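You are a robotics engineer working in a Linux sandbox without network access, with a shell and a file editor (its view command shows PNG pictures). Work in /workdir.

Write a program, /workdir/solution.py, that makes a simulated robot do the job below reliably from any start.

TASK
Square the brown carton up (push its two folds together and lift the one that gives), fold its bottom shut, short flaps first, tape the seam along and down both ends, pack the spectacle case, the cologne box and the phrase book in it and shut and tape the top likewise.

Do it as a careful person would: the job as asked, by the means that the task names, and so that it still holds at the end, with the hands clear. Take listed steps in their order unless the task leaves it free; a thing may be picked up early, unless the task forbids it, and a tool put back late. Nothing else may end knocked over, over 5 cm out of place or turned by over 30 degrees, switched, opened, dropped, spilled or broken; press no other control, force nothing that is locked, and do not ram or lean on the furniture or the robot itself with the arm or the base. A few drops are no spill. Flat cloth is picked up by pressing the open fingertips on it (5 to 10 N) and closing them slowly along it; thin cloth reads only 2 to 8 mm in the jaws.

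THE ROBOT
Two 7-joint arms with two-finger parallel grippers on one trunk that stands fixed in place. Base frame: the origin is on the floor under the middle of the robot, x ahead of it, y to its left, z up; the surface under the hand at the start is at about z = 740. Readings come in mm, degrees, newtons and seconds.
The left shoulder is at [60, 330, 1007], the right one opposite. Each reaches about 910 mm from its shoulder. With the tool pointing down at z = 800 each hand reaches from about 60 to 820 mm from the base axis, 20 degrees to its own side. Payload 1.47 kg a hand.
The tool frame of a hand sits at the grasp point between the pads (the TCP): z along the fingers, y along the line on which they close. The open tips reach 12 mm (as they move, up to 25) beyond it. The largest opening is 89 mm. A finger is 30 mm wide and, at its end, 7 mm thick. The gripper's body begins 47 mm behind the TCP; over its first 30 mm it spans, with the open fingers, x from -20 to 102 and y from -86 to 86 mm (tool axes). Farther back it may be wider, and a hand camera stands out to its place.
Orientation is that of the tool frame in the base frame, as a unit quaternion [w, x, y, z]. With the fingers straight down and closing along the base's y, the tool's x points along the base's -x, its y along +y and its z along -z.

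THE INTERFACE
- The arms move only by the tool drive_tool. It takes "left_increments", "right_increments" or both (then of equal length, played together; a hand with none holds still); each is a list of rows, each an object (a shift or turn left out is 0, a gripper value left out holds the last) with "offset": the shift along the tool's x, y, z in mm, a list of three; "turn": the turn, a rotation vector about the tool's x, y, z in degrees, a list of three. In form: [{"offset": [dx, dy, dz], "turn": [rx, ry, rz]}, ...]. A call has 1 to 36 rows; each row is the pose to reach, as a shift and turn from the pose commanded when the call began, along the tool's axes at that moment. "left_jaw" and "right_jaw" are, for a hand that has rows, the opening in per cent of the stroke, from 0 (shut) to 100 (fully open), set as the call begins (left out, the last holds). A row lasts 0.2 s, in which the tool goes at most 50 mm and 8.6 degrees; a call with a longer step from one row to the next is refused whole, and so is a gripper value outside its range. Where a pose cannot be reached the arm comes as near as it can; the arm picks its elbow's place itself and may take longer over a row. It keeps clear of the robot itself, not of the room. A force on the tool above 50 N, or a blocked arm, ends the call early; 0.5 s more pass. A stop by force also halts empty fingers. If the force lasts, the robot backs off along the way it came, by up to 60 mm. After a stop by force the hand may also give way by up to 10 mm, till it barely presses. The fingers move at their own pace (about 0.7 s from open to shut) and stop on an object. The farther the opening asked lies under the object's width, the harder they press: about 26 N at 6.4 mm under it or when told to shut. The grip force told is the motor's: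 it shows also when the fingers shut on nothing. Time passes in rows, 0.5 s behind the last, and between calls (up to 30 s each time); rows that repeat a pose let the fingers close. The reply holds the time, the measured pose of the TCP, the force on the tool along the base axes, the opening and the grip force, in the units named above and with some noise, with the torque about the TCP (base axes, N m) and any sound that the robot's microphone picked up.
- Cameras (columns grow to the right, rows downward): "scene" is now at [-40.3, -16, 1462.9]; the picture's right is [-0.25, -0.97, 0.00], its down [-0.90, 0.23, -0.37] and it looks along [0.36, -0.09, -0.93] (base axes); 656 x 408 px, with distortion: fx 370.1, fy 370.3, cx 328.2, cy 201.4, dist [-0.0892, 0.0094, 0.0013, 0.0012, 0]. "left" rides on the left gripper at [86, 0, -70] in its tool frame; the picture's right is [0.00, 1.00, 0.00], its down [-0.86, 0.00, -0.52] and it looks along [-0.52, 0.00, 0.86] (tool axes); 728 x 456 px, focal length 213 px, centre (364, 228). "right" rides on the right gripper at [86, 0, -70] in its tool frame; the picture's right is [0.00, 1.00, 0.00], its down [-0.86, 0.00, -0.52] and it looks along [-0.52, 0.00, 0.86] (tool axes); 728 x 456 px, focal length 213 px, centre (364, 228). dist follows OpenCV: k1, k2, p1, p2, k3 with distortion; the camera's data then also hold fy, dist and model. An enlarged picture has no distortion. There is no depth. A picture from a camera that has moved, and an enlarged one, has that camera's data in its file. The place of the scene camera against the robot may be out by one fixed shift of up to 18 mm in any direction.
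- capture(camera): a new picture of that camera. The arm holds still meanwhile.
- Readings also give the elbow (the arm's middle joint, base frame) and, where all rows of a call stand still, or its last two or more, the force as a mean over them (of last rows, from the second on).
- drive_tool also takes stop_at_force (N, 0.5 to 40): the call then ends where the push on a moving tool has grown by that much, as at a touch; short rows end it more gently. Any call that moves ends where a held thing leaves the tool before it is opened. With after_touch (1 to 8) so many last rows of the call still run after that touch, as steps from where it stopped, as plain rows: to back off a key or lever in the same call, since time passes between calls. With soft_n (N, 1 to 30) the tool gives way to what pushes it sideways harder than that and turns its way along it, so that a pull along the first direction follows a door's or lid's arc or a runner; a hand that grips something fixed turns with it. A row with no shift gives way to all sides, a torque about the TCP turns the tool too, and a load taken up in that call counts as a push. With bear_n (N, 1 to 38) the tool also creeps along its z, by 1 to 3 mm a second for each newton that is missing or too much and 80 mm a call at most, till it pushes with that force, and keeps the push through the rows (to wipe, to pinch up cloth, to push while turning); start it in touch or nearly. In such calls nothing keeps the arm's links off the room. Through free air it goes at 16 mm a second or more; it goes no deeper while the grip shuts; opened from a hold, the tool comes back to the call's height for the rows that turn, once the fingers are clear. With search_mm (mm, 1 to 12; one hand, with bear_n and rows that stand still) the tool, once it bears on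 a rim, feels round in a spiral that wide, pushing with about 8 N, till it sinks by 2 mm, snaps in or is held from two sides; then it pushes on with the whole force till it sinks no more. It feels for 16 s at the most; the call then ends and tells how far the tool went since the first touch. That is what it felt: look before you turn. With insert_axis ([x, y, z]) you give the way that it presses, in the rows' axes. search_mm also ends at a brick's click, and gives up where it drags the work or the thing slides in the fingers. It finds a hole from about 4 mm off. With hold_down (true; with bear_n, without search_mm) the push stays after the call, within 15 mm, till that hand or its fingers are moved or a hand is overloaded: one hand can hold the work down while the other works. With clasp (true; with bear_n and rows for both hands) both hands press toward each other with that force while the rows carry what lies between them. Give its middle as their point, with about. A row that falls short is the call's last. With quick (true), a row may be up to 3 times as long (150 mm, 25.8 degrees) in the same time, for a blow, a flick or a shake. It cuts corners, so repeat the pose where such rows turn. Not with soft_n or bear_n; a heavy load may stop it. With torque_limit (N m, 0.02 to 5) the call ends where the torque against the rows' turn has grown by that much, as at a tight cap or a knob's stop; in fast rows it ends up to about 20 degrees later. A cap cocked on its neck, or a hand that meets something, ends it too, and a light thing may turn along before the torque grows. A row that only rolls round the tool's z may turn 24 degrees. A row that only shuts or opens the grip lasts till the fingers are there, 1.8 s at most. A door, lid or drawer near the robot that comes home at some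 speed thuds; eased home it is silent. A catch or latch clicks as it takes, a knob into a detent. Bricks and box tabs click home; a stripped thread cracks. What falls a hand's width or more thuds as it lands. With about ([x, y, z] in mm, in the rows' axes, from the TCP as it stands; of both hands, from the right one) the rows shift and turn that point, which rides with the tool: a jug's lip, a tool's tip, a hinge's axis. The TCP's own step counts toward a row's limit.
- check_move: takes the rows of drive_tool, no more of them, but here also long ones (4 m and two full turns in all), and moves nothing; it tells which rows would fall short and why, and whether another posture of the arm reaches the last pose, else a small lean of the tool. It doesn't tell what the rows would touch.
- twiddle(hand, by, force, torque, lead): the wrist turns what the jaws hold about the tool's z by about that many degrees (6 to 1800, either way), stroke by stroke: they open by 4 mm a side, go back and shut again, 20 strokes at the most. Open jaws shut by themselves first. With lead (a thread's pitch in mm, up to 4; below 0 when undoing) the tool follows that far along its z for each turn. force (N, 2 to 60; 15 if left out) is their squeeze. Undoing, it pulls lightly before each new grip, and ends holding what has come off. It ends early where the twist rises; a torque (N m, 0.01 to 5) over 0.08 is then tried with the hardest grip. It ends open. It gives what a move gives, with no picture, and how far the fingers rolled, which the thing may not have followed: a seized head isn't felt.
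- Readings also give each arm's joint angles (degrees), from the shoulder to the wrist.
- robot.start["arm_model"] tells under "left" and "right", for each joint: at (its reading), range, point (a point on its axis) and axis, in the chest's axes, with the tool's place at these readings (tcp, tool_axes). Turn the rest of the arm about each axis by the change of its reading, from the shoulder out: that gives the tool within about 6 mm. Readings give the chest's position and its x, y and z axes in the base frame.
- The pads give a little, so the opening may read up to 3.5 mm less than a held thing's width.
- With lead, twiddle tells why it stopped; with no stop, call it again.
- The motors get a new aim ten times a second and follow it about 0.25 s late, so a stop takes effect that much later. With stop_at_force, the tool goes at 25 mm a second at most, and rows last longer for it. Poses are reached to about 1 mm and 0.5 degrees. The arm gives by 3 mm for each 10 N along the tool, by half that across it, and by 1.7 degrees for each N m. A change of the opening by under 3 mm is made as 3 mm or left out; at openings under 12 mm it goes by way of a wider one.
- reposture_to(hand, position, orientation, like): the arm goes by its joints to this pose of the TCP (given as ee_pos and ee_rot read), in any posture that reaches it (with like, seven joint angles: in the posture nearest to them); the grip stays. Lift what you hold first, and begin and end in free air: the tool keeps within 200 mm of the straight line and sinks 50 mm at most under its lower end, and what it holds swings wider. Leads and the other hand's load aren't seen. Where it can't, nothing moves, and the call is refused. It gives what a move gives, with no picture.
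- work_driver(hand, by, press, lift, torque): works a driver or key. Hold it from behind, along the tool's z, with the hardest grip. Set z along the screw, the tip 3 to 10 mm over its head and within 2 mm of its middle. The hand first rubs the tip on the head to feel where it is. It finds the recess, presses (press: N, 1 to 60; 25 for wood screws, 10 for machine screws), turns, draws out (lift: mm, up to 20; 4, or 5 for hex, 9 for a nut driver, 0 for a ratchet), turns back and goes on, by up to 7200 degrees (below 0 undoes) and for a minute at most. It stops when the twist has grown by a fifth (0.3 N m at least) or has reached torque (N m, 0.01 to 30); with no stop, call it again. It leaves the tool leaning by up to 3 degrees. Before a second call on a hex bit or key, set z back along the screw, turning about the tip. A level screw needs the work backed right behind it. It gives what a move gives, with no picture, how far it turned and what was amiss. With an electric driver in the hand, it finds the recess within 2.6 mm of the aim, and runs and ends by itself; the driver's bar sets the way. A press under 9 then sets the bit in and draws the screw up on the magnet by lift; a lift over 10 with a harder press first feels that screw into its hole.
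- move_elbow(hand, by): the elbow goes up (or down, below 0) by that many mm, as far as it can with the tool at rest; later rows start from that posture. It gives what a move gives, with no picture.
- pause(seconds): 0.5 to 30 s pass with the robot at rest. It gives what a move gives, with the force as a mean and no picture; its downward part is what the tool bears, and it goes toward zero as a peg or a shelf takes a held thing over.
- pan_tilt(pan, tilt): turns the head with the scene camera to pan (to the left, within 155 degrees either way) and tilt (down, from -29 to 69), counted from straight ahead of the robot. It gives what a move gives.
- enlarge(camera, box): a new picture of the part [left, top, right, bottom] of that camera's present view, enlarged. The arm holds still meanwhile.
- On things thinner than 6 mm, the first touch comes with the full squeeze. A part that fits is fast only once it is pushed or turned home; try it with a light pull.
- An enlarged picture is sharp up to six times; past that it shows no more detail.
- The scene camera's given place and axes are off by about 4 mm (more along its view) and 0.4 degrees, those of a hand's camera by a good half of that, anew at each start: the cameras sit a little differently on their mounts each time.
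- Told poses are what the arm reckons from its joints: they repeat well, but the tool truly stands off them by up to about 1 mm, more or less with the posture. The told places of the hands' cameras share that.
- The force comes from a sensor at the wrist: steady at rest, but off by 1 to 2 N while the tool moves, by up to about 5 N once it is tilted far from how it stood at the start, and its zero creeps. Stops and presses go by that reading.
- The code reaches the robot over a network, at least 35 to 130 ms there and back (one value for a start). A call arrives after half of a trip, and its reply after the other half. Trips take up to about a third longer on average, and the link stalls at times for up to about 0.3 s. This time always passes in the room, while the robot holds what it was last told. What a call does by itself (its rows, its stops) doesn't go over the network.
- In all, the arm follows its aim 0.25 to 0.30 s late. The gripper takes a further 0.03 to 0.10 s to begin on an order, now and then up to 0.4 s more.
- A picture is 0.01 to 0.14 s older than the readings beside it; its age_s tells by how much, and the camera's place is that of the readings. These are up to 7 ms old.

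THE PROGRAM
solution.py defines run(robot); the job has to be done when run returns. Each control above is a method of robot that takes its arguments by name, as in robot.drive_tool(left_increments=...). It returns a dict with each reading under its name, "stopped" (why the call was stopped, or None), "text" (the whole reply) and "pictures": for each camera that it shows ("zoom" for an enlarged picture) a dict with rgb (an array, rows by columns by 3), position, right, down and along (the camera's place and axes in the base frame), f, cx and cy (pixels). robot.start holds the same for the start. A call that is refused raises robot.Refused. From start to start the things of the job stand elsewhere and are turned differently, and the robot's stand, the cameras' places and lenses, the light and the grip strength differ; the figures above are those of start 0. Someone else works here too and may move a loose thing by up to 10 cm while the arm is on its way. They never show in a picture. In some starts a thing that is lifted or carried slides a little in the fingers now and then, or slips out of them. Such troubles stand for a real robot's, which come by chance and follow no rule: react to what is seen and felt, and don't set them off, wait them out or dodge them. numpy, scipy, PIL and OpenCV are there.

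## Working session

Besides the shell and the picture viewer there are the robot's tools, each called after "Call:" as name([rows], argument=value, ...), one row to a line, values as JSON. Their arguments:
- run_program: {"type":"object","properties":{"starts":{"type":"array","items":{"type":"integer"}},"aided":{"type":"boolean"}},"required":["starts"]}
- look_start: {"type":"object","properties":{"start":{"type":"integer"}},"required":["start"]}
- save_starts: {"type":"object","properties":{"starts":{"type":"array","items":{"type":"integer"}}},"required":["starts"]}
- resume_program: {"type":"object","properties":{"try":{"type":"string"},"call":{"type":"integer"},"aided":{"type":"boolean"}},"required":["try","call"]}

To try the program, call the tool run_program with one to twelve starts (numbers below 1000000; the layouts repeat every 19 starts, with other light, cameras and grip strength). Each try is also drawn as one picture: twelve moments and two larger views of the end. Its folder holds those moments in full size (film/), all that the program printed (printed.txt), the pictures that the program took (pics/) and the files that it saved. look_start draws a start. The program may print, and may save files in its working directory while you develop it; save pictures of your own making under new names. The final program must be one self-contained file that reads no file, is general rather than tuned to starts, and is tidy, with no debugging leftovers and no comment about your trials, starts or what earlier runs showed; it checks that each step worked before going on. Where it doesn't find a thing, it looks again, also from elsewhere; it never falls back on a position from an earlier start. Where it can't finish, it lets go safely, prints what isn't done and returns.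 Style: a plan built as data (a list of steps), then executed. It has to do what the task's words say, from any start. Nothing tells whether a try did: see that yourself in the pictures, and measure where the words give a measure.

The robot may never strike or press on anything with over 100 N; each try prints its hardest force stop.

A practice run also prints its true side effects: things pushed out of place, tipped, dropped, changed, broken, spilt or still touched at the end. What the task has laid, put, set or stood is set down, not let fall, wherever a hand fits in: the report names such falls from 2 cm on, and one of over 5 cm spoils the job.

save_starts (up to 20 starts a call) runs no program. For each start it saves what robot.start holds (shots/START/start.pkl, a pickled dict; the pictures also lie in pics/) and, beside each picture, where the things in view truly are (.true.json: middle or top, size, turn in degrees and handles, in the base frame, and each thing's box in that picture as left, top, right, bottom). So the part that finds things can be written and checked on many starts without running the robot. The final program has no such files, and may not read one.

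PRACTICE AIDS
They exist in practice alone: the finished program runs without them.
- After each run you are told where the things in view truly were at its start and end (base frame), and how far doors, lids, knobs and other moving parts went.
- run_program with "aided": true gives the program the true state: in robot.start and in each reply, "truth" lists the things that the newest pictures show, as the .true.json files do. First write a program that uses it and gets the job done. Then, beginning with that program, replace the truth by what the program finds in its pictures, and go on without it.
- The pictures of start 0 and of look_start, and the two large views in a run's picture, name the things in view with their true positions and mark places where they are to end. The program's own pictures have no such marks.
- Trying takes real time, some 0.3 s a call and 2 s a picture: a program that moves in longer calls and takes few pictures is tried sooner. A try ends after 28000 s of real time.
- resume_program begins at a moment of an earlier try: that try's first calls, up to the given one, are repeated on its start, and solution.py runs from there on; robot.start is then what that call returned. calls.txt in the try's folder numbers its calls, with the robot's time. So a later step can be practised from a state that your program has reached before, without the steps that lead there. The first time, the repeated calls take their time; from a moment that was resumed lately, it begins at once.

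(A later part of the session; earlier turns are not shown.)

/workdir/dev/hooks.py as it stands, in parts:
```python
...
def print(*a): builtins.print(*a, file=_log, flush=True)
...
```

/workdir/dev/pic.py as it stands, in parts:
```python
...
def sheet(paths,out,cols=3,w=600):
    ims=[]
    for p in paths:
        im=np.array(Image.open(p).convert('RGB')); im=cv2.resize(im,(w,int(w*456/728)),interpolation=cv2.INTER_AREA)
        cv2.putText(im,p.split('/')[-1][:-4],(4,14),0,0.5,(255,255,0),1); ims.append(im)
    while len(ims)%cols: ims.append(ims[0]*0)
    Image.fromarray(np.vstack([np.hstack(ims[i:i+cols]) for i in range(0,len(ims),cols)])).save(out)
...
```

```bash
cd /workdir && cat src/5_poses.py && cat src/6_job.py | head -220
```

```text
# ------------------------------------------------------------------ hand poses in the carton's frame

DOWN = axes(-Z, X)
FOLD_OPENING, CLASP_OPENING = 44.5, 44.5


def from_end(hand, elevation):
    """Pointing at the carton from the hand's own end, the camera on top."""
    c, s = cos_sin(elevation)
    return axes(-(c * SIDE[hand] * Y + s * Z), Z)


def leaning(hand, lean):
    """Pointing down and a little inward, the camera on the outside."""
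    return turn(X, -SIDE[hand] * lean) @ axes(-Z, SIDE[hand] * Y)


ASLANT = turn(Z, 42) @ from_end('left', 32)


def on_folds(hand, long_slope, short_slope, gap=0.0):
    """Fingers' edges on a fold of the flat carton, whose lower panels rise at these slopes."""
    side, panel, slope, other = ((1, LONG_PANEL, long_slope, short_slope) if hand == 'left' else
                                 (-1, SHORT_PANEL, short_slope, long_slope))
    c, s = cos_sin(slope)
    bulge = 2.4 * cos_sin((long_slope + short_slope) / 2)[1] + gap
    fold = vec(0, (SHORT_PANEL - LONG_PANEL) / 2 + side * (panel * c + bulge), 4 + panel * s)
    R = leaning(hand, max(0, other - 60))
    return fingertips(fold + min(11, fold[2] - 2) * R[:, 2], R, FOLD_OPENING, -FINGER_HALF_WIDTH)


def on_end_wall(hand, height, roll, gap=0.0):
    """Fingertips on an end wall, rolled about the carton's long axis."""
    rolled = turn(Y, roll)
    point = height * Z + rolled @ vec(0, SIDE[hand] * (HALF_LENGTH + HALF_BOARD + gap), 20)
    return fingertips(point, rolled @ from_end(hand, 50), CLASP_OPENING, FINGER_HALF_WIDTH)


def on_flap(hinge, way, angle, radius, R, opening=0.0):
    """A fingertip behind a flap that is tilted by an angle toward a way."""
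    c, s = cos_sin(angle)
    normal = s * Z - c * way
    thickness = FINGER_THICKNESS / 2 if opening else FINGER_THICKNESS
    stand_off = HALF_BOARD + FINGER_HALF_WIDTH * abs(normal @ R[:, 0]) + thickness * abs(normal @ R[:, 1])
    return fingertips(hinge + radius * (c * Z + s * way) + stand_off * normal, R, opening)


def on_short_bottom_flap(hand, angle):
    way = -SIDE[hand] * Y
    return on_flap((BOTTOM_UP + SHORT_HINGE) * Z - HALF_LENGTH * way, way, angle, 45, leaning(hand, 17))


def on_long_bottom_flap(hand, angle):
    """The left hand folds the near flap, the right the far one."""
    way = SIDE[hand] * X
    return on_flap(vec(0, -5 * SIDE[hand], BOTTOM_UP + LONG_HINGE) - HALF_WIDTH * way, way, angle, 52, leaning(hand, 35))


def on_short_top_flap(hand, angle):
    """The right hand is open, so that its second finger comes down on the left flap."""
    hinge = vec(0, SIDE[hand] * HALF_LENGTH, TOP_UP + SHORT_HINGE)
    if hand == 'left':
        return on_flap(hinge - 15 * X, -Y, angle, 42, from_end(hand, 35))
    spread = (STROKE + FINGER_THICKNESS) / 2
    radius = np.interp(angle, [55, 78], [45, HALF_LENGTH - spread])
    return on_flap(hinge + 33 * X, Y, angle, radius, DOWN, STROKE).moved(spread * Y)


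def on_long_top_flap(hand, angle):
    """As at the bottom; while it still leans outward, the flap is pushed by its edge."""
    R, along = (turn(Z, 45) @ leaning(hand, 40), 20) if hand == 'left' else (from_end(hand, 45), -30)
    way = SIDE[hand] * X
    pose = on_flap(vec(0, along, TOP_UP + LONG_HINGE) - HALF_WIDTH * way, way, max(angle, 0), 52, R)
    c, s = cos_sin(min(angle, 0))
    return pose.moved(LONG_FLAP * (s * way + (c - 1) * Z))


def inside_long_flap(hand, angle):
    way = -SIDE[hand] * X
    return on_flap(vec(0, 12 * SIDE[hand], TOP_UP + LONG_HINGE) + HALF_WIDTH * way, way, angle, 55, from_end(hand, 55))


def astride_seam(top, along):
    return fingertips(vec(0, along, top), ASLANT, STROKE, -FINGER_HALF_WIDTH)


ROLLER_IN_GUN = Pose(28.5 * Z, np.eye(3))
GRIP_IN_GUN = Pose(vec(-197, 33.8, 31.5), axes(X - Z, X + Z))
GRIP_AT_ROLLER = ROLLER_IN_GUN.inverse() @ GRIP_IN_GUN


def carrying_gun(along, height):
    """The gun half way between lying and taping."""
    return Pose(vec(130, along, height), turn(Y, 45)) @ GRIP_AT_ROLLER


def taping(along, height, lean, push=np.zeros(3)):
    """Tool pose that has the roller at a place over the seam, and bears on it with a push."""
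    c, s = cos_sin(lean)
    tool = Pose(vec(0, along, height), axes(X, s * Y - c * Z)) @ GRIP_AT_ROLLER
    lever = (vec(0, along, height) - tool.p) / 1000
    give = 0.2 * push + 1000 * np.cross(math.radians(1.7) * np.cross(lever, push), lever)
    return tool.moved(give)


# ------------------------------------------------------------------ the steps

# Where both arms work on the carton at ease.
SQUARING_PLACE, WORKPLACE, PACKING_PLACE = vec(418, -260), vec(378, -250), vec(378, -210)


def choose_site(things, room, needs, easiest, leeway):
    """Where to work: in easy reach of both arms, and with the other things off the rectangles needs(site)."""
    others = np.vstack([np.linspace(part, np.roll(part, shift, 0), 5).reshape(-1, 3)
                        for name, pose in things.items() for part in outline(name, pose) for shift in (2, 4)])

    def site_fault(site):
        x, y, _ = site.p
        clear = min(np.max(np.abs(pose.inverse().place(others))[:, :2] - half, 1).min() for pose, half in needs(site))
        off = np.abs(site.p[:2] - easiest) / leeway
        return (fault(clear, 45) + fault(room.back - x - 118, 45) + fault(x - room.front - 55, 45)
                + np.sum(off ** 4 + 0.02 * off ** 2))

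    return min((on_table(x, y) for x in range(330, 461, 10) for y in range(-400, -79, 10)), key=site_fault)


class Job:
    def __init__(self, robot):
        self.hands = Hands(robot)
        self.eyes = Eyes(self.hands)
        self.room = Room(200.0, 120.0, 550.0, 120.0)
        self.things = {}
        self.carton = None

    # -- helpers

    def enter(self, ways, openings):
        """Brings hands to the first poses of their ways, by way of the travel height."""
        self.hands.begin(ways, self.room)
        self.hands.move({hand: way[0] for hand, way in ways.items()}, 45, openings=openings)

    def park(self, *which):
        self.hands.withdraw()
        for hand in which:
            rest = Pose(vec(230, 540 * SIDE[hand], TRAVEL_HEIGHT), DOWN)
            if self.hands.aim[hand].gap(rest)[0] > 10:
                self.enter({hand: [rest]}, {})

    def home_in(self, name, guess, hover):
        """Keeps hands at hover(pose) till their cameras find the thing where they are aimed."""
        for _ in range(5):
            seen = self.eyes.spot(name, guess, list(hover(guess)))
            pose = seen or self.eyes.search({name: guess}, 250)[0][name]
            self.hands.move(hover(pose))
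            distance, angle = guess.gap(pose)
            if seen and distance < 15 and angle < 6:
                return pose
            guess = pose
        raise Trouble(f'no steady sight of the {name}')

    def in_carton(self, local):
        return [self.carton @ pose for pose in local]

    def aim_at_carton(self, shape, hover):
        self.carton = self.home_in(shape, self.carton, lambda carton: {hand: carton @ hover[hand] for hand in hover})

    def approach_carton(self, shape, local, openings, height=90):
        """Takes the hands over the first of their poses in the carton's frame, and looks."""
        hover = {hand: way[0].moved(height * Z) for hand, way in local.items()}
        self.enter({hand: self.in_carton([hover[hand]] + way) for hand, way in local.items()}, openings)
        self.aim_at_carton(shape, hover)

    def follow(self, local, step=35, **options):
        return self.hands.move({hand: self.in_carton([way] if isinstance(way, Pose) else way)
                                for hand, way in local.items()}, step, **options)

    def carry_carton(self, frames, step, **options):
        """Moves the carton's frame through poses, both hands riding with it."""
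        grips = {hand: self.carton.inverse() @ self.hands.aim[hand] for hand in SIDE}
        rows = fill_in([[self.carton] + frames], step, 3)[0]
        touched = self.hands.move({hand: [frame @ grip for frame in rows] for hand, grip in grips.items()}, **options)
        self.carton = frames[-1]
        return touched

    def inward(self):
        return {hand: -side * self.carton.R[:, 1] for hand, side in SIDE.items()}

    # -- the carton's body

    def survey(self):
        self.park(*SIDE)
        self.things, view = self.eyes.search(dict.fromkeys(['flat', 'tape gun', *ITEMS], on_table(450, -200)), 750)
        self.carton = self.things.pop('flat')
        self.room = find_room(view, self.carton, self.things)

    def slide_flat(self):
        """Slides the flat carton to where both folds and all later steps have room."""
        hands = self.hands
        goal = choose_site(self.things, self.room, lambda site: [(site, (40, 215))] + [
            (self.carton.toward(site, part), (118, 175)) for part in (0.25, 0.5, 0.75, 1)], SQUARING_PLACE, (60, 150))
        rest = {hand: fingertips(vec(0, 130 * side, 14), from_end(hand, 65), FOLD_OPENING, -FINGER_HALF_WIDTH)
                for hand, side in SIDE.items()}
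        self.approach_carton('flat', {hand: [pose, self.carton.inverse() @ goal @ pose] for hand, pose in rest.items()},
                             dict.fromkeys(SIDE, FOLD_OPENING), 130)
        hands.tare(*SIDE)
        self.follow(rest, 20)
        hands.press(dict.fromkeys(SIDE, -Z), 8, 3.5)
        self.carry_carton([goal], 8)
        hands.shift(dict.fromkeys(SIDE, 60 * Z), 15)

    def square_up(self):
        """Pushes the folds together, lifts the left one and bends the creases past square."""
        hands = self.hands

        def folds(*slopes, gap=0.0):
            knots = [np.linspace(a, b, 9)[1:] for a, b in zip(slopes, slopes[1:])]
            return {hand: [on_folds(hand, *pair, gap) for pair in (np.vstack(knots) if knots else slopes)] for hand in SIDE}

        beside = {hand: on_folds(hand, 0, 0, 9) for hand in SIDE}
        whole = folds((0, 0), (63, 63), (8, 72))
        self.approach_carton('flat', {hand: [beside[hand]] + whole[hand] for hand in SIDE},
                             dict.fromkeys(SIDE, FOLD_OPENING), 110)
        hands.tare(*SIDE)
        self.follow({hand: pose.moved(8 * Z) for hand, pose in beside.items()}, 20)
        self.follow(beside, 3)
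        hands.press(self.inward(), 22, 3.3)
        self.carton = self.carton.moved(np.mean([hands.pose(hand).p - (self.carton @ beside[hand]).p for hand in SIDE], 0)
                                        @ self.carton.R[:, 1] * self.carton.R[:, 1])
        hands.shift({'left': 36 * Z + 2 * self.inward()['left']}, 2)
        self.follow(folds((13, 2), (25, 8)), 6)
        span = np.linalg.norm(hands.pose('left').p - hands.pose('right').p)
        print('span', span)
        self.follow(folds((25, 8), (45, 45), (63, 63)), 10)
        hands.wait(15)
        self.follow(folds((63, 63), (45, 41), (8, 72)), 10)
        hands.shift({hand: -25 * way for hand, way in self.inward().items()}, 3)
        self.carton = self.carton @ Pose(52 * Y, np.eye(3))

    def roll(self, shape, before, after, easiest):
        """Clasps the end walls and gives the carton a quarter turn away from the robot."""
        hands = self.hands
        aloft, rolls = 160.0, sweep(-45, 45, 5)
        gap = 32 if shape == 'tube' else 18
        site = choose_site(self.things, self.room, lambda site: [(site, (118, 135))], easiest, (40, 65))
        to_site = self.carton.inverse() @ site
        self.approach_carton(shape, {hand: [on_end_wall(hand, before, -45, gap)]
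                                     + [to_site @ on_end_wall(hand, aloft, roll) for roll in rolls[::3]]
                                     + [to_site @ on_end_wall(hand, after, 45, 18)] for hand in SIDE},
                             dict.fromkeys(SIDE, CLASP_OPENING), 130)
        hands.tare(*SIDE)
        self.follow({hand: on_end_wall(hand, before, -45, gap) for hand in SIDE}, 20)
        self.follow({hand: on_end_wall(hand, before, -45, -2) for hand in SIDE}, 3)
        hands.press(self.inward(), 12, 2.5)
        self.carry_carton([self.carton.moved(20 * Z), site.moved((aloft - before) * Z)], 10)
        axis = Pose(before * Z, np.eye(3))
        self.carton = self.carton @ axis
        self.carry_carton([self.carton @ Pose(np.zeros(3), turn(Y, 90))], 10)
        require(all(hands.force(hand) @ way < -4 for hand, way in self.inward().items()), 'the carton slipped out')
        hands.shift(dict.fromkeys(SIDE, (after + 9 - aloft) * Z), 10)
        hands.shift(dict.fromkeys(SIDE, -20 * Z), 1.5, stop_at_force=3)
        self.carton = site
        hands.shift({hand: -20 * way for hand, way in self.inward().items()}, 4)

    # -- the flaps

    def shut_bottom(self):
        """Folds opposite flaps together; the short ones go far in, so that they stay down."""
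        hands = self.hands

        def arcs(on_flap, first, last):
            return {hand: [on_flap(hand, angle) for angle in sweep(first, last, 7)] for hand in SIDE}

        short, long = arcs(on_short_bottom_flap, -22, 150), arcs(on_long_bottom_flap, -22, 86)
        across = {hand: [on_short_bottom_flap(hand, 70).moved(100 * Z), long[hand][0].moved(60 * Z), long[hand][0]]
                  for hand in SIDE}
        self.approach_carton('upended', {hand: short[hand] + across[hand] + long[hand] for hand in SIDE},
                             dict.fromkeys(SIDE, 0))
        hands.tare(*SIDE)
        self.follow({hand: way[0] for hand, way in short.items()}, 15)
        self.follow(short)
        peek(self, 'short')
        hands.press({hand: -way for hand, way in self.inward().items()}, 9, 2)
        peek(self, 'spread')
        self.follow(arcs(on_short_bottom_flap, 150, 70))
        self.follow(across, 20)
        peek(self, 'across')
        require(not self.follow(long, stop_at_force=16), 'the long flaps are blocked')
        peek(self, 'long')
        hands.shift(dict.fromkeys(SIDE, -8 * Z), 2)
        peek(self, 'pressed')
        hands.wait(20)
        self.follow(arcs(on_long_bottom_flap, 84, 35))
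        hands.shift(dict.fromkeys(SIDE, 60 * Z))

    def shut_top(self):
        """Folds the short flaps, and holds them down till a long flap lies over them."""
        hands = self.hands
        angles = {'left': [*sweep(-22, 55, 7), *np.linspace(60, 99, 7), *[99] * 7],
                  'right': [*sweep(-22, 55, 7), *[55] * 7, *np.linspace(60, 94, 7)]}
        short = {hand: [on_short_top_flap(hand, angle) for angle in angles[hand]] for hand in SIDE}

        def long(hand, first, last):
            return [on_long_top_flap(hand, angle) for angle in sweep(first, last, 7)]

        wide = {hand: on_long_top_flap(hand, -55).moved(-20 * side * X) for hand, side in SIDE.items()}
        round_corner = [short['left'][-1].moved(vec(0, 25, 45)), short['left'][-1].moved(vec(0, 100, 70)),
                        wide['left'].moved(vec(0, 120, 50)), wide['left']]
        over_the_top = [short['right'][-1].moved(vec(5, 0, 110)), short['right'][-1].moved(vec(40, -50, 110)),
                        wide['right'].at_height(TOP_UP + 190), wide['right']]
        self.approach_carton('flared', in_turn(short, {'left': round_corner + long('left', -55, 56)},
                                               {'right': over_the_top[:2]}, {'left': long('left', 56, 90)},
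                                               {'right': over_the_top[2:] + long('right', -55, 90)}),
                             {'left': 0, 'right': STROKE})
        hands.tare(*SIDE)
        self.follow({hand: way[0] for hand, way in short.items()}, 15)
        self.follow(short)
        peek(self, 'short')
        hands.shift({'right': -8 * Z}, 3)
        hands.press({'right': -Z}, 16, 2.5)
        self.follow({'left': round_corner}, 20)
        peek(self, 'held')
        require(not self.follow({'left': long('left', -55, 56)}, stop_at_force=16), 'the near long flap is blocked')
        peek(self, 'near 62')
        self.follow({'right': over_the_top[:2]}, 15)
```

```bash
cd /workdir && cat src/6_job.py | tail -n +221
```

```text
        peek(self, 'left alone')
        self.follow({'left': long('left', 56, 90)})
        hands.press({'left': -Z}, 14, 2.5)
        peek(self, 'near')
        self.follow({'right': over_the_top[2:]}, 25, openings={'right': 0})
        require(not self.follow({'right': long('right', -55, 86)}, stop_at_force=16), 'the far long flap is blocked')
        hands.shift({'right': -8 * Z}, 2)
        peek(self, 'far')
        hands.wait(20)
        self.follow({hand: long(hand, 84, 35) for hand in SIDE})
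        hands.shift(dict.fromkeys(SIDE, 60 * Z))

    def flare_flaps(self):
        """Bends the long flaps outward, so that the gripper's knuckles fit between them."""
        ways = {hand: [inside_long_flap(hand, angle) for angle in sweep(-18, 90, 7)] for hand in SIDE}
        self.approach_carton('open', ways, dict.fromkeys(SIDE, 0))
        self.follow({hand: way[0] for hand, way in ways.items()}, 15)
        self.follow(ways)
        self.follow({hand: way[:6:-1] for hand, way in ways.items()})
        self.hands.shift(dict.fromkeys(SIDE, 80 * Z))

    # -- the tape

    def take_gun(self):
        hands = self.hands
        if hands.holding:
            return
        over = GRIP_IN_GUN.moved(130 * Z)
        self.enter({'right': [self.things['tape gun'] @ pose for pose in (over, GRIP_IN_GUN)]}, {'right': 62})
        gun = self.things['tape gun'] = self.home_in('tape gun', self.things['tape gun'], lambda gun: {'right': gun @ over})
        hands.tare('right')
        hands.move({'right': gun @ GRIP_IN_GUN}, 15)
        hands.grip('right', 'tape gun', 22, 0)
        hands.move({'right': gun @ over}, 15)

    def put_gun_back(self):
        hands = self.hands
        self.take_gun()
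        home = self.things['tape gun'] @ GRIP_IN_GUN
        hands.begin({'right': [home.moved(130 * Z), home]}, self.room)
        hands.move({'right': [home.moved(130 * Z), home.moved(10 * Z)]}, 25)
        hands.shift({'right': -20 * Z}, 1.5, stop_at_force=4)
        hands.let_go('right', 62)
        hands.shift({'right': 100 * Z}, 20)

    def tape(self, shape, middle):
        """One strip: up the left end, along the seam, down the right end, cut on the blade."""
        hands = self.hands
        self.take_gun()
        top = middle + LONG_HINGE + HALF_BOARD
        end, seam, low = HALF_LENGTH + HALF_BOARD, top + ROLLER, top - 44
        wall = end + ROLLER
        to_left_end = [carrying_gun(-wall - 60, top + 85), carrying_gun(wall + 35, top + 85), taping(wall + 40, top, 0),
                       taping(wall + 12, low, 0)]
        off_right_end = [taping(-wall - 20, low + 10, 36), taping(-wall - 20, top, 30), to_left_end[0]]
        aside, hover = astride_seam(top + 58, 45).moved(-100 * X), astride_seam(top + 58, -55)
        ways = in_turn({'right': to_left_end[:3], 'left': [aside] * 3}, {'left': [hover, astride_seam(top, -55)]},
                       {'right': [to_left_end[3], taping(wall, seam, 0), taping(end - 30, seam, 0)]},
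                       {'left': [hover, aside]}, {'right': [taping(20, seam, 33), taping(-80, seam, 55)]},
                       {'left': [astride_seam(top + 50, 62), astride_seam(top, 62)]},
                       {'right': [taping(-wall, seam, 55), taping(-wall, low, 55)] + off_right_end})
        self.enter({hand: self.in_carton(way) for hand, way in ways.items()}, {'left': 0})
        self.follow({'right': to_left_end[1:3]}, 25)
        self.aim_at_carton(shape, {'left': aside, 'right': to_left_end[2]})
        self.follow({'left': hover})
        hands.set_jaws({'left': STROKE})
        hands.tare(*SIDE)
        self.follow({'left': astride_seam(top + 2, -55)}, 6)
        hands.press({'left': -Z}, 18, 3.5)

        along = self.carton.R[:, 1]
        hands.heard.clear()
        self.follow({'right': to_left_end[2:] + [taping(wall, low, 0)]}, 15)
        hands.press({'right': -along}, 8, 0.8)
        hands.shift({'right': (top - 12 - low) * Z}, 4)
        peek(self, ('wall 1', ''.join(h[0] for h in hands.heard)))
        hands.shift({'right': (12 + ROLLER - 2) * Z}, 3)
        peek(self, ('up', len(hands.heard)))
        for lift in range(-1, 8, 2):
            self.follow({'right': [taping(end - 12, seam + lift, 0)] * 3}, 3)
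            if hands.force('right') @ along < 2.8:
                break
        print('lift', lift)
        peek(self, ('in', len(hands.heard)))
        hands.press({'right': -Z}, 10, 3.5)
        peek(self, ('pressed', len(hands.heard)))
        hands.shift({'right': -16 * along}, 4)
        peek(self, ('corner', len(hands.heard)))
        require(hands.force('right') @ along < 4, 'the roller is caught on the corner')
        sunk = (self.carton.inverse() @ hands.aim['right']).p[2] - taping(0, seam, 0, -10 * Z).p[2]
        print('sunk', sunk)
        seam += sunk
        self.follow({'left': astride_seam(top + 25, -55)}, 10)
        self.follow({'left': [hover, hover, aside]}, 20, openings={'left': 0})
        self.follow({'right': [taping(place, seam, np.interp(place, [-20, 80], [55, 0]), -9 * Z)
                               for place in sweep(76, -80, 6)]}, 12)
        peek(self, ('seam', ''.join(h[0] for h in hands.heard)))
        self.follow({'left': [astride_seam(top + 50, 62), astride_seam(top + 15, 62)]}, openings={'left': STROKE})
        self.follow({'left': astride_seam(top + 1, 62)}, 4)
        hands.press({'left': -Z}, 16, 3.5)
        self.follow({'right': [taping(-wall, seam, 55, -9 * Z), taping(-wall - 10, top + 4, 55), taping(-wall - 10, top - 8, 55)]}, 4)
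        peek(self, ('corner 2', ''.join(h[0] for h in hands.heard)))
        hands.press({'right': along}, 8, 0.8, 45)
        hands.shift({'right': (low - top + 12) * Z}, 4)
        peek(self, ('wall 2', ''.join(h[0] for h in hands.heard)))
        self.follow({'right': [taping(-wall, low, lean, 4 * Y) for lean in sweep(55, 36, 2)]})
        peek(self, ('cut', ''.join(h[0] for h in hands.heard)))
        self.follow({'right': off_right_end}, 15)
        self.follow({'left': astride_seam(top + 40, 62)}, 10)

    # -- packing

    def draw_nearer(self, name):
        """Draws a thing that is too far off for a grip from above toward a shoulder, with a fingertip."""
        hands = self.hands
        shoulders = {hand: hands.arms[hand].points[1] * (X + Y) + TABLE * Z for hand in SIDE}
        hand = min(SIDE, key=lambda hand: np.linalg.norm(self.things[name].p - shoulders[hand]))
        outward = unit(self.things[name].p - shoulders[hand])
        R, way = axes(outward - 1.5 * Z, Z), unit(-outward - X)

        def over(thing, height):
            return fingertips(thing.p + (ITEMS[name].size[2] + height) * Z, R, 0, -FINGER_HALF_WIDTH)

        self.park(OTHER[hand])
        self.enter({hand: [over(self.things[name], height) for height in (100, 0)]}, {hand: 0})
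        thing = self.home_in(name, self.things[name], lambda thing: {hand: over(thing, 100)})
        hands.tare(hand)
        hands.move({hand: over(thing, 4)}, 15)
        hands.press({hand: -Z}, 6, 3.5)
        hands.shift({hand: 70 * way}, 6)
        self.things[name] = thing.moved(70 * way)
        hands.shift({hand: 40 * Z}, 10)

    def pack(self, name):
        hands, item = self.hands, ITEMS[name]
        _, width, height = item.size
        camera = -math.copysign(1, item.hand_at)
        grip = fingertips(vec(camera * (item.hand_at - item.seat[0]), 0, height - item.depth), DOWN, width)
        seated = Pose(vec(0, *item.seat), turn(Z, 90 * camera)) @ grip
        above = seated.at_height(235)

        def way(hand, thing):
            in_reach, at = hands.arms[hand].in_reach, thing @ grip
            return [in_reach(at.moved(110 * Z - 45 * at.R[:, 0])), at.moved(45 * Z), at, at.moved(45 * Z),
                    in_reach(at.at_height(TABLE + 235)), self.carton @ above, self.carton @ seated]

        def choices():
            hands.withdraw()
            either_way = [self.things[name] @ Pose(np.zeros(3), turn(Z, yaw)) for yaw in (0, 180)]
            return sorted(((hands.fault_of(hand, way(hand, thing), self.room), hand, thing)
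                           for hand in SIDE for thing in either_way), key=lambda choice: choice[0])

        badness, hand, thing = choices()[0]
        print('pack fault', badness)
        if badness > 1:
            self.draw_nearer(name)
            badness, hand, thing = choices()[0]
        self.park(OTHER[hand])
        self.enter({hand: way(hand, thing)}, {hand: width + 18})
        thing = self.things[name] = self.home_in(name, thing, lambda thing: {hand: way(hand, thing)[0]})
        hands.tare(hand)
        hands.move({hand: way(hand, thing)[1:3]}, 15)
        hands.grip(hand, name, width, width - 7)
        hands.move({hand: way(hand, thing)[3:6]}, 22)
        self.aim_at_carton('flared', {hand: above})
        self.follow({hand: seated.moved(16 * Z)}, 15)
        self.follow({hand: seated.moved(-8 * Z)}, 1.5, stop_at_force=4)
        print('seated at', (self.carton.inverse() @ hands.pose(hand)).p - seated.p)
        hands.let_go(hand, width + 7)
        self.follow({hand: above}, 15)

    def finish(self):
        self.park(*SIDE)


PLAN = [
    ('find the things', Job.survey),
    ('slide the flat carton clear', Job.slide_flat),
    ('square the carton up', Job.square_up),
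    ('stand it bottom up', Job.roll, 'tube', LYING, BOTTOM_UP, WORKPLACE),
    ('fold the bottom shut', Job.shut_bottom),
    ('take the tape gun', Job.take_gun),
    ('tape the bottom', Job.tape, 'bottom folded', BOTTOM_UP),
    ('put the tape gun back', Job.put_gun_back),
    ('lay it on its side', Job.roll, 'bottom taped', BOTTOM_UP, LYING, WORKPLACE),
    ('stand it top up', Job.roll, 'on its side', LYING, TOP_UP, PACKING_PLACE),
    ('spread the top flaps', Job.flare_flaps),
    *[(f'pack the {name}', Job.pack, name) for name in ITEMS],
    ('fold the top shut', Job.shut_top),
    ('take the tape gun', Job.take_gun),
    ('tape the top', Job.tape, 'top folded', TOP_UP),
    ('put the tape gun back', Job.put_gun_back),
    ('take the hands clear', Job.finish),
]


def run(robot):
    job = Job(robot)
    for number, (title, step, *arguments) in enumerate(PLAN):
        for attempt in range(3):
            try:
                if attempt:
                    job.hands.ease_off()
                step(job, *arguments)
                break
            except Trouble as trouble:
                print(f'Could not {title}: {trouble}.')
        else:
            print('Not done: ' + '; '.join(entry[0] for entry in PLAN[number:]) + '.')
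            return
```

```bash
cd /workdir && ls; ls dev; cat dev/hooks.py; cat dev/build; cat dev/m; cat dev/do; cat dev/dry.py; cat dev/t_dry.py; cat dev/offline.py
```

```text
dev
pics
runs
shots
solution.py
src
start0
aik.py
base.py
build
devbase.py
do
dry.py
e1.py
e10.py
e11.py
e12.py
e13.py
e14.py
e15.py
e16.py
e2.py
e3.py
e4.py
e5.py
e6.py
e7.py
e8.py
e9.py
ed.py
ends.py
endview.py
gunlib.py
hooks.py
kin.py
lay.py
layouts.pkl
layouts.py
m
offline.py
pic.py
r
sq_exp.py
survey_test.py
t_dry.py
t_inhand.py
topview.py
truth_eyes.py
x_ends.py
x_tmp.py

# ======================= dev hooks
import os, builtins, json, time, traceback, pickle
_log = open('log.txt', 'w'); np.set_printoptions(precision=1, suppress=True, linewidth=170)
def print(*a): builtins.print(*a, file=_log, flush=True)
_call = Hands.call; _truth = open('truth.jsonl', 'w'); Hands.n = 0; VERBOSE = False; PEEK = 1
def _state(t):
    t = {x['name'].replace('brown carton ', ''): x for x in t}; g = lambda n: str(int(t[n]['now'])) if n in t else '?'; W = ('left', 'right', 'front', 'back')
    c = t.get('brown carton')
    return f"wall {g('left wall')} {g('right wall')} B " + ' '.join(g(w + ' bottom flap') for w in W) + ' T ' + ' '.join(g(w + ' top flap') for w in W) + (f" {[int(v) for v in c['centre']]} {c['yaw']:.0f} {c['tilt']}" if c else '')
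def _logged(self, name, **k):
    try: r = _call(self, name, **k)
    except Trouble as t: print(f'   {Hands.n} REFUSED', str(t)[:200]); raise
    Hands.n += 1
    if name == 'capture': _caps[k['camera']] += 1; _T.update({t['name'].replace('brown carton ', ''): t for t in r.get('truth') or []})
    for l in r['text'].split('\n'):
        key = l.split(':')[0]
        if not (key.startswith(('left_', 'right_', 'chest', 'head p', 'time', 'taken', 'stops so far', 'hardest press')) or 'joints allow' in key or 'cy of its own' in l or 'as was asked' in l or l in ('heard: rip', 'heard: snap') or 'tool changed' in l or l == 'every row is in reach') and l.strip(): print(f'   {Hands.n} >>', l[:170])
    if r.get('truth') and name in ('capture', 'enlarge'): _truth.write(json.dumps({'n': Hands.n, 'time': r.get('time'), 'truth': r['truth']}) + '\n'); _truth.flush()
    if name == 'reposture_to': print(f"   {Hands.n} {k['hand'][0]} q", np.array(r[k['hand'] + '_joint angles']).astype(int), *(['like', np.array(k['like']).astype(int)] if np.abs(np.array(r[k['hand'] + '_joint angles']) - k['like']).max() > 10 else []), f'fault {Arm.last:.2f}')
    if VERBOSE and name == 'drive_tool':
        for h in SIDE:
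            if h + '_increments' in k: print(f'   {Hands.n} {h[0]}', self.pose(h).p, 'F', self.force(h), 'w', self.opening(h), *([self.joints(h).astype(int)] if VERBOSE > 1 else []))
    return r
Hands.call = _logged
_plan = Hands.rank_postures
def _plan2(self, *a):
    r = _plan(self, *a); Arm.last = r[1].min(); return r
Hands.rank_postures = _plan2
_look = Eyes.look; _find = find; _T = {}; _looks = open('looks.jsonl', 'w'); _caps = dict.fromkeys(('left', 'right', 'scene'), 0)
def _look2(self, cams):
    _T.clear(); v = _look(self, cams); Eyes.last = {'shots': [[c, _caps[c]] for c in cams], 'holding': self.hands.holding, 'n': Hands.n, 'reply': {k: v for k, v in self.hands.reply.items() if k.endswith(('angles', 'width', 'ee_pos', 'ee_rot'))}}; return v
Eyes.look = _look2
def _true(name, pose):
    t = _T; g = lambda n: np.array(t[n]['centre'])
    if name in ITEMS or name == 'tape gun':
        n = 'red tape gun' if name == 'tape gun' else name
        if n not in t: return None
        return (g(n) - pose.place(vec(-141.5, 50.2, 0) if name == 'tape gun' else 0 * Y))[:2], (t[n]['yaw'] - pose.yaw + 45) % 90 - 45
    if 'brown carton' not in t: return None
    dy = t['brown carton']['yaw'] + 90 - pose.yaw
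    if name == 'flat': return (g('brown carton') - pose.place(70 * Y))[:2], dy
    for a, b in (('left wall', 'right wall'), ('brown carton', 'back wall')):
        if a in t and b in t: return ((g(a) + g(b)) / 2 - pose.p)[:2], dy
def find(name, views, guess, reach):
    s = _find(name, views, guess, reach); e = _true(name, s.pose); cams = ''.join(c[0] for c, _ in Eyes.last['shots'])
    print(f'   see {name} [{cams}] at', s.pose.p[:2], f'{s.pose.yaw:.1f} bend {s.bend:.0f} misfit {s.misfit:.2f} moved {guess.gap(s.pose)[0]:.0f}', *(['err', -e[0], f'{-e[1]:.1f}'] if e else []))
    _looks.write(json.dumps({**Eyes.last, 'shape': name, 'guess': [*guess.p[:2], guess.yaw], 'reach': reach, 'true': e and [*(s.pose.p[:2] + e[0]), s.pose.yaw + e[1]]}) + '\n'); _looks.flush()
    return s
def _inhand(job):
    for hand, load in job.hands.holding.items():
        t = [t for t in job.hands.call('capture', camera=hand).get('truth') or [] if t['name'].endswith(load.name)]
        if t:
            o = job.hands.pose(hand).inverse().place(np.array(t[0]['centre'])); first = _held.setdefault(load, o)
            if np.linalg.norm(o - first) > 4: print('   SLID', load.name, o - first); _held[load] = o
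_held = {}
def peek(job, tag=''):
    if PEEK == 0 and tag != '' and tag[0] != 'cut': return
    _inhand(job)
    r = job.hands.call('capture', camera='scene')
    if r.get('truth'): print('   peek', tag, _state(r['truth']), *(['FL', job.hands.force('left'), 'FR', job.hands.force('right')] if tag != '' else []))
def _save(job, i):
    json.dump({'n': Hands.n, 'holding': job.hands.holding, 'things': {n: [*p.p[:2], p.yaw] for n, p in job.things.items()}, 'room': list(map(float, job.room)), **{k: [*getattr(job, k).p[:2], getattr(job, k).yaw] for k in ('carton',) if getattr(job, k) is not None}}, open(f'state{i}.json', 'w'))
def _wrap(i, title, step):
    def f(job, *a):
        print(f'== {i} {title} call {Hands.n} t {job.hands.reply["time"]:.0f}')
        if not os.path.exists(f'state{i}.json'): _save(job, i)
        try: step(job, *a)
        except Trouble: print('   at', [f'{f.name}:{f.lineno}' for f in traceback.extract_tb(__import__('sys').exc_info()[2])][1:]); raise
        finally: peek(job)
        _save(job, i + 1)
        if i == 0: print('   room', np.array(job.room))
    return f
PLAN = [(t, _wrap(i, t, s), *a) for i, (t, s, *a) in enumerate(PLAN)]
def resume(first, last, state, model):
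    global PLAN
    PLAN = PLAN[first:last]; init = Job.__init__
    def f(self, robot):
        robot.start = {**robot.start, **model} if state else robot.start
        if 'left_ee_pos' not in robot.start: robot.start = {**robot.start, **robot.pause(seconds=.5)}
        init(self, robot)
        if state:
            Hands.n = state['n']; self.things = {n: on_table(*v) for n, v in state['things'].items()}; self.room = Room(*state['room']); self.hands.holding = {h: Load(*v) for h, v in state.get('holding', {}).items()}
            for k in ('carton',): setattr(self, k, on_table(*state[k]))
    Job.__init__ = f
#!/usr/bin/env python3
"""build [final] [truth] [v|vv] [from=RUN:STEP] [to=STEP] [extra=file]"""
import sys,glob,json,pickle,os
os.chdir('/workdir'); A=dict((a.split('=')+[1])[:2] for a in sys.argv[1:])
parts=sorted(glob.glob('src/*.py'))
s=''.join(open(p).read() for p in parts)
if 'truth' in A: s+=open('dev/truth_eyes.py').read()
if 'final' not in A:
    s+=open('dev/hooks.py').read()
    if 'v' in A or 'vv' in A: s+='VERBOSE = %d\n'%(2 if 'vv' in A else 1)
    if 'quiet' in A: s+='PEEK = 0\n'
    first,state,model=0,None,None
    if 'from' in A:
        run,first=map(int,A['from'].split(':')); d=glob.glob(f"runs/{run:03d}_start{A.get('s','*')}")[0]; state=json.load(open(f'{d}/state{first}.json'))
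        st=pickle.load(open('shots/%d/start.pkl'%(int(d.split('start')[1])%19),'rb')); model={k:st[k] for k in('arm_model','chest position','chest axes')}
        print('resume',os.path.basename(d),state['n'])
    s+=f"resume({first}, {int(A.get('to',99))}, {state!r}, {model!r})\n"
    if 'extra' in A: s+=open(A['extra']).read()
open('solution.py','w').write(s); compile(s,'solution.py','exec')
#!/usr/bin/env python3
"""m FIRST [LAST] : short summary of runs (only the unusual lines)"""
import sys,glob,re
a=int(sys.argv[1]); b=int(sys.argv[2]) if len(sys.argv)>2 else 9999
for d in sorted(glob.glob('/workdir/runs/*'),key=lambda d:(int(d.split('/')[-1].split('_')[0]),d)):
    n=int(d.split('/')[-1].split('_')[0])
    if not a<=n<=b: continue
    try: L=open(d+'/log.txt').read().split('\n')
    except FileNotFoundError: print(d,'no log'); continue
    print('#####',d.split('/')[-1]); step=''
    for l in L:
        s=l.strip()
        if l.startswith('=='): step=l.split()[1]; continue
        m=re.search(r' fault (-?[\d.]+)$',l)
        if m:
            if float(m[1])>1.3: print(f' [{step}]',s[:120])
        elif s.startswith('see '):
            mis=float(re.search(r'misfit ([\d.]+)',s)[1]); mv=int(re.search(r'moved (\d+)',s)[1]); e=re.search(r'err \[(.*)\] (\S+)',s)
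            big=e and (max(abs(float(v)) for v in e[1].split())>(25 if '[s]' in s else 6) or abs(float(e[2]))>(6 if '[s]' in s else 3))
            if mis>.2 or big or (mv>35 and step!='0'): print(f' [{step}]',s[:140])
        elif s.startswith('peek'):
            if "'cut'" in l: print(f' [{step}]',s[:40])
        elif 'held thing left' in l and 'left hand' in l or 'heard: rip' in l or s.startswith(('width','sunk','Not done','room','end pic','span','seated')): pass
        elif s: print(f' [{step}]',s[:170])
    print('  last:',[l for l in L if 'peek' in l][-1].strip()[:100] if any('peek' in l for l in L) else '', '| step',step)
#!/bin/bash
# run a python edit script from stdin with ed.py loaded
cd /workdir/dev && python3 -c "from ed import *
import sys; exec(sys.stdin.read())"
"""kinematic dry run of the whole job: dry(flat, things, room, site) -> faults per step"""
exec(open('/workdir/dev/offline.py').read())
def peek(*a): pass
class DryHands(Hands):
    def __init__(s):
        super().__init__(FakeRobot); s.reply=dict(START); s.log=[]
        for h in SIDE: set_joints(s,h,HOME[h])
    def rank_postures(s,*a):
        r=super().rank_postures(*a); s.last=r[1].min(); return r
    def falling_short(s,rows):
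        for h,r in rows.items():
            g=np.array([a.gap(b) for a,b in zip(r,r[1:])]).sum(0); s.longest=np.maximum(getattr(s,'longest',0),g)
        return []
    def call(s,name,**k):
        if name=='reposture_to': set_joints(s,k['hand'],k['like']); s.log.append(s.last)
        return {'stopped':None}
    def play(s,rows,openings=None,**o):
        for h,ps in rows.items():
            q=s.joints(h)[None]
            for p in ps[2::3]+ps[-1:]: q,m=s.arms[h].solve(q,p,3)
            set_joints(s,h,q[0]); s.aim[h]=ps[-1]
    def check_loads(s): pass
    def press(s,*a,**k): pass
    def pose(s,h): return s.aim[h] if hasattr(s,'aim') and not getattr(s,'raw',0) else Hands.pose(s,h)
_sj=set_joints
def set_joints(h,hand,q): h.raw=1; _sj(h,hand,q); h.raw=0
class DryEyes:
    def spot(s,n,g,c): return g
def dry(flat,things,room,steps=range(1,len(PLAN))):
    global require,print
    job=Job(FakeRobot); job.hands=DryHands(); job.eyes=DryEyes(); job.carton,job.things,job.room=flat,dict(things),room
    out=[]
    import builtins; require=lambda *a:None; print=lambda *a:None
    for i in steps:
        t,f,*a=PLAN[i]; job.hands.log=[]; f(job,*a); out.append(round(float(max(job.hands.log or [0])),2))
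    print=builtins.print
    return job.carton.p[:2],job.hands.longest,out
def layout(k):
    T={t['name']:t for c in('scene','left','right') for t in json.load(open(f'/workdir/shots/{k}/pics/000_{c}.true.json'))['things']}
    st=pickle.load(open(f'/workdir/shots/{k}/start.pkl','rb')); h=fake_hands(st); V=[View(st['pictures'][c],h.outlines()) for c in('scene','left','right')]
    def thing(n):
        t=T.get({'flat':'brown carton','tape gun':'red tape gun'}.get(n,n))
        if t is None: return min((find(n,[v],on_table(450,-200),900) for v in V),key=lambda s:s.misfit).pose
        if n=='flat': return on_table(*t['centre'][:2],t['yaw']+90)@Pose(-70*Y,np.eye(3))
        if n=='tape gun': return on_table(*t['centre'][:2],t['yaw'])@Pose(vec(141.5,-50.2,0),np.eye(3))
        return on_table(*t['centre'][:2],t['yaw']+(90 if t['size'][0]<t['size'][1] else 0))
    flat=thing('flat'); things={n:thing(n) for n in['tape gun',*ITEMS]}
    return flat,things,find_room(V[0],flat,things)
def saved(k):
    f,t,r=pickle.load(open('/workdir/dev/layouts.pkl','rb'))[k]; return on_table(*f),{n:on_table(*p) for n,p in t.items()},Room(*r)
exec(open('/workdir/dev/dry.py').read())
for k in map(int,sys.argv[1:]):
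    f,t,r=saved(k); print(k,*dry(f,t,r),flush=True)
import glob,pickle,sys,json,time
exec(''.join(open(p).read() for p in sorted(glob.glob('/workdir/src/*.py'))))
sys.path.insert(0,'/workdir/dev')
from pic import load
from PIL import Image
np.set_printoptions(precision=1,suppress=True,linewidth=170)
START=pickle.load(open('/workdir/shots/0/start.pkl','rb'))
class FakeRobot: start=START
def fake_hands(reply=None):
    h=Hands(FakeRobot); h.reply={**START,**(reply or {})}; h.aim={k:h.pose(k) for k in SIDE}; return h
def set_joints(h,hand,q):
    p,R,_,_=h.arms[hand].forward(np.array(q,float)[None]); x,y,z,w=Rotation.from_matrix(R[0]).as_quat()
    h.reply={**h.reply,hand+'_joint angles':list(q),hand+'_ee_pos':p[0],hand+'_ee_rot':[w,x,y,z]}; h.aim[hand]=h.pose(hand)
HOME={'left':vec(-42,-38,-5,123,-3,94,-46),'right':vec(6,-50,-30,121,-23,103,-19)}
def draw(view,rgb,name,s,colours=None):
    ev=view.evidence(colours or SHAPES[name].colour); im=np.stack([np.clip(-ev,0,1)*120+ev.clip(0,1)*255,ev.clip(0,1)*255,np.clip(-ev,0,1)*160],2)*.5+np.clip(view.light*1.3,0,255)[...,None]*.5
    im=im.astype(np.uint8).copy()
    if s is not None:
        m=view.mask([s.pose.place(p) for p in SHAPES[name].parts(s.bend)]); cv2.drawContours(im,cv2.findContours(m,cv2.RETR_LIST,cv2.CHAIN_APPROX_NONE)[0],-1,(0,255,255),1)
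    return im
def tile(ims,cols,w,out='/tmp/s.png'):
    ims=[cv2.resize(i,(w,int(w*456/728)),interpolation=cv2.INTER_AREA) for i in ims]
    while len(ims)%cols: ims.append(ims[0]*0)
    Image.fromarray(np.vstack([np.hstack(ims[i:i+cols]) for i in range(0,len(ims),cols)])).save(out)
def hand_boxes(w):
    t=tip_reach(w); h=w/2; k=float(np.interp(w,[0,55,64,88.7],[52,75,78.5,86]))
    B=[]
    for s in(-1,1):
        B+=[(-15,15,*sorted((s*h,s*(h+7))),t-9,t),(-15,15,*sorted((s*h,s*(h+13))),t-43,t-9),(-20,20,*sorted((s*h*.7,s*(h+13+k)/2)),t-60,t-43),(-20,20,*sorted((s*20,s*k)),t-85,t-58)]
    return np.array(B+[(-38,38,-52,52,-110,-47),(-42,42,-42,42,-280,-110),(70,106,-15,15,-97,-65),(38,80,-10,10,-125,-95),(-57,-32,-17,17,-120,-80)],float)
def hand_points(w):
    return np.vstack([np.stack(np.meshgrid(*[np.linspace(b[2*i],b[2*i+1],max(2,int((b[2*i+1]-b[2*i])/14)+1)) for i in range(3)]),-1).reshape(-1,3) for b in hand_boxes(w)])
def box_dist(P,B):
    c=(B[:,0::2]+B[:,1::2])/2; h=(B[:,1::2]-B[:,0::2])/2; d=np.abs(P[:,None]-c)-h
    return (np.linalg.norm(np.maximum(d,0),axis=2)+np.minimum(d.max(2),0)).min(1)
def hand_gap(a,wa,b,wb): return box_dist((b.inverse()@a).place(hand_points(wa)),hand_boxes(wb)).min()
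```

```bash
cd /workdir && ls runs | tail -30 | tr '\n' ' '; for d in runs/051_*; do if grep -q SLID $d/log.txt; then echo "## $d"; awk '/^==/{s=$2} /SLID/{getline n; print "["s"]", $0, "|", substr(n,1,40)}' $d/log.txt; fi; done; cat dev/ed.py; cat dev/x_ends.py; cat dev/pic.py | head -40; df -h /workdir | tail -1; nproc
```

```text
043_start32 044_start20 044_start22 044_start24 044_start30 045_start22 046_start21 046_start22 046_start24 046_start30 047_start22 048_start22 049_start22 049_start23 049_start24 049_start30 050_start23 051_start38 051_start39 051_start40 051_start41 051_start42 051_start43 051_start44 051_start45 051_start46 051_start47 051_start48 051_start49 052_start41 ## runs/051_start38
[6]    SLID tape gun [-2.5  0.7  5. ] |    peek ('cut', 'rrrrrrrrrrs') wall 87 8
[15]    SLID tape gun [ 2.4 -0.  -5.3] |    peek  wall 87 87 B 89 89 90 90 T 88 8
## runs/051_start39
[16]    SLID tape gun [0.3 0.6 7.7] |    peek  wall 87 ? B ? ? ? ? T 90 90 90 
## runs/051_start40
[6]    SLID tape gun [-4.4  0.3  4.9] |    peek ('cut', '') wall 87 87 B 97 96 9
## runs/051_start46
[15]    SLID tape gun [-11.1  -0.3  10.8] |    peek  wall 87 87 B 89 89 90 90 T 88 8
## runs/051_start47
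[6]    SLID tape gun [-0.9  0.8  6.3] |    peek ('cut', '') wall 87 87 B 96 95 9
def sub(path,a,b,n=1):
    path='/workdir/src/'+path if '/' not in path else path
    s=open(path).read(); assert a in s,(path,a); open(path,'w').write(s.replace(a,b) if n==0 else s.replace(a,b,n))
def between(path,a,b,new):
    path='/workdir/src/'+path if '/' not in path else path
    s=open(path).read(); i=s.index(a); j=s.index(b,i+1) if b else len(s); open(path,'w').write(s[:i]+new+s[j:])
G,A,S,E,P,J='1_geom.py','2_arms.py','3_shapes.py','4_eyes.py','5_poses.py','6_job.py'
def _ends(job):
    hov = {h: fingertips(vec(0, 215 * s, 130), leaning(h, 5), STROKE) for h, s in SIDE.items()}
    job.enter({h: [job.carton @ p] for h, p in hov.items()}, dict.fromkeys(SIDE, STROKE))
    for h in SIDE: job.hands.call('capture', camera=h); print('end pic', h, Hands.n)
PLAN = PLAN + [('look at ends', _ends)]
import json, numpy as np, cv2
from PIL import Image
def load(path):
    d=json.load(open(path[:-4]+'.json')); d={k:(np.array(v) if isinstance(v,list) else v) for k,v in d.items()}
    d['rgb']=np.array(Image.open(path).convert('RGB')); return d
def ray(c,uv):
    uv=np.atleast_2d(np.asarray(uv,float)); fy=c.get('fy',c['f'])
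    if 'dist' in c and c['dist'] is not None:
        K=np.array([[c['f'],0,c['cx']],[0,fy,c['cy']],[0,0,1.]])
        xy=cv2.undistortPoints(uv[:,None,:],K,np.asarray(c['dist'],float))[:,0]
    else: xy=(uv-[c['cx'],c['cy']])/[c['f'],fy]
    return xy[:,:1]*c['right']+xy[:,1:]*c['down']+c['along']
def onz(c,uv,z):
    d=ray(c,uv); return c['position']+d*((z-c['position'][2])/d[:,2:])
def proj(c,P):
    Q=np.atleast_2d(P)-c['position']; z=Q@c['along']; x=Q@c['right']/z; y=Q@c['down']/z
    if 'dist' in c and c['dist'] is not None:
        k1,k2,p1,p2,k3=c['dist']; r2=x*x+y*y; g=1+k1*r2+k2*r2*r2+k3*r2**3
        x,y=x*g+2*p1*x*y+p2*(r2+2*x*x), y*g+p1*(r2+2*y*y)+2*p2*x*y
    return np.c_[x*c['f']+c['cx'],y*c.get('fy',c['f'])+c['cy']]
def tri(obs):
    A=np.zeros((3,3)); b=np.zeros(3)
    for c,uv in obs:
        d=ray(c,uv)[0]; d/=np.linalg.norm(d); M=np.eye(3)-np.outer(d,d); A+=M; b+=M@c['position']
    return np.linalg.solve(A,b)
def sheet(paths,out,cols=3,w=600):
    ims=[]
    for p in paths:
        im=np.array(Image.open(p).convert('RGB')); im=cv2.resize(im,(w,int(w*456/728)),interpolation=cv2.INTER_AREA)
        cv2.putText(im,p.split('/')[-1][:-4],(4,14),0,0.5,(255,255,0),1); ims.append(im)
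    while len(ims)%cols: ims.append(ims[0]*0)
    Image.fromarray(np.vstack([np.hstack(ims[i:i+cols]) for i in range(0,len(ims),cols)])).save(out)
if __name__=='__main__':
    import sys,glob
    run=sys.argv[1]; run=glob.glob(f'/workdir/runs/{int(run):03d}_*')[0]
    cols=int(sys.argv[2]); w=int(sys.argv[3])
    ps=sorted(glob.glob(run+'/pics/*.png'))
    sel=sys.argv[4:]
    def ok(p):
        n=p.split('/')[-1]; k=int(n.split('_')[0])
/dev/vda        252G  2.2G   80G   3% /
2
```

```bash
cd /workdir
python3 - <<'E'
import glob,sys
sys.path.insert(0,'dev')
from pic import *
ps=[]
for s in (38,46,45):
    d=f'runs/051_start{s}/pics/'
    ps+=[sorted(glob.glob(d+'*_left.png'))[-1],sorted(glob.glob(d+'*_right.png'))[-1]]
print(ps)
sheet(ps,'/tmp/s.png',2,728)
E
```

```text
['runs/051_start38/pics/461_left.png', 'runs/051_start38/pics/462_right.png', 'runs/051_start46/pics/468_left.png', 'runs/051_start46/pics/469_right.png', 'runs/051_start45/pics/488_left.png', 'runs/051_start45/pics/489_right.png']
```

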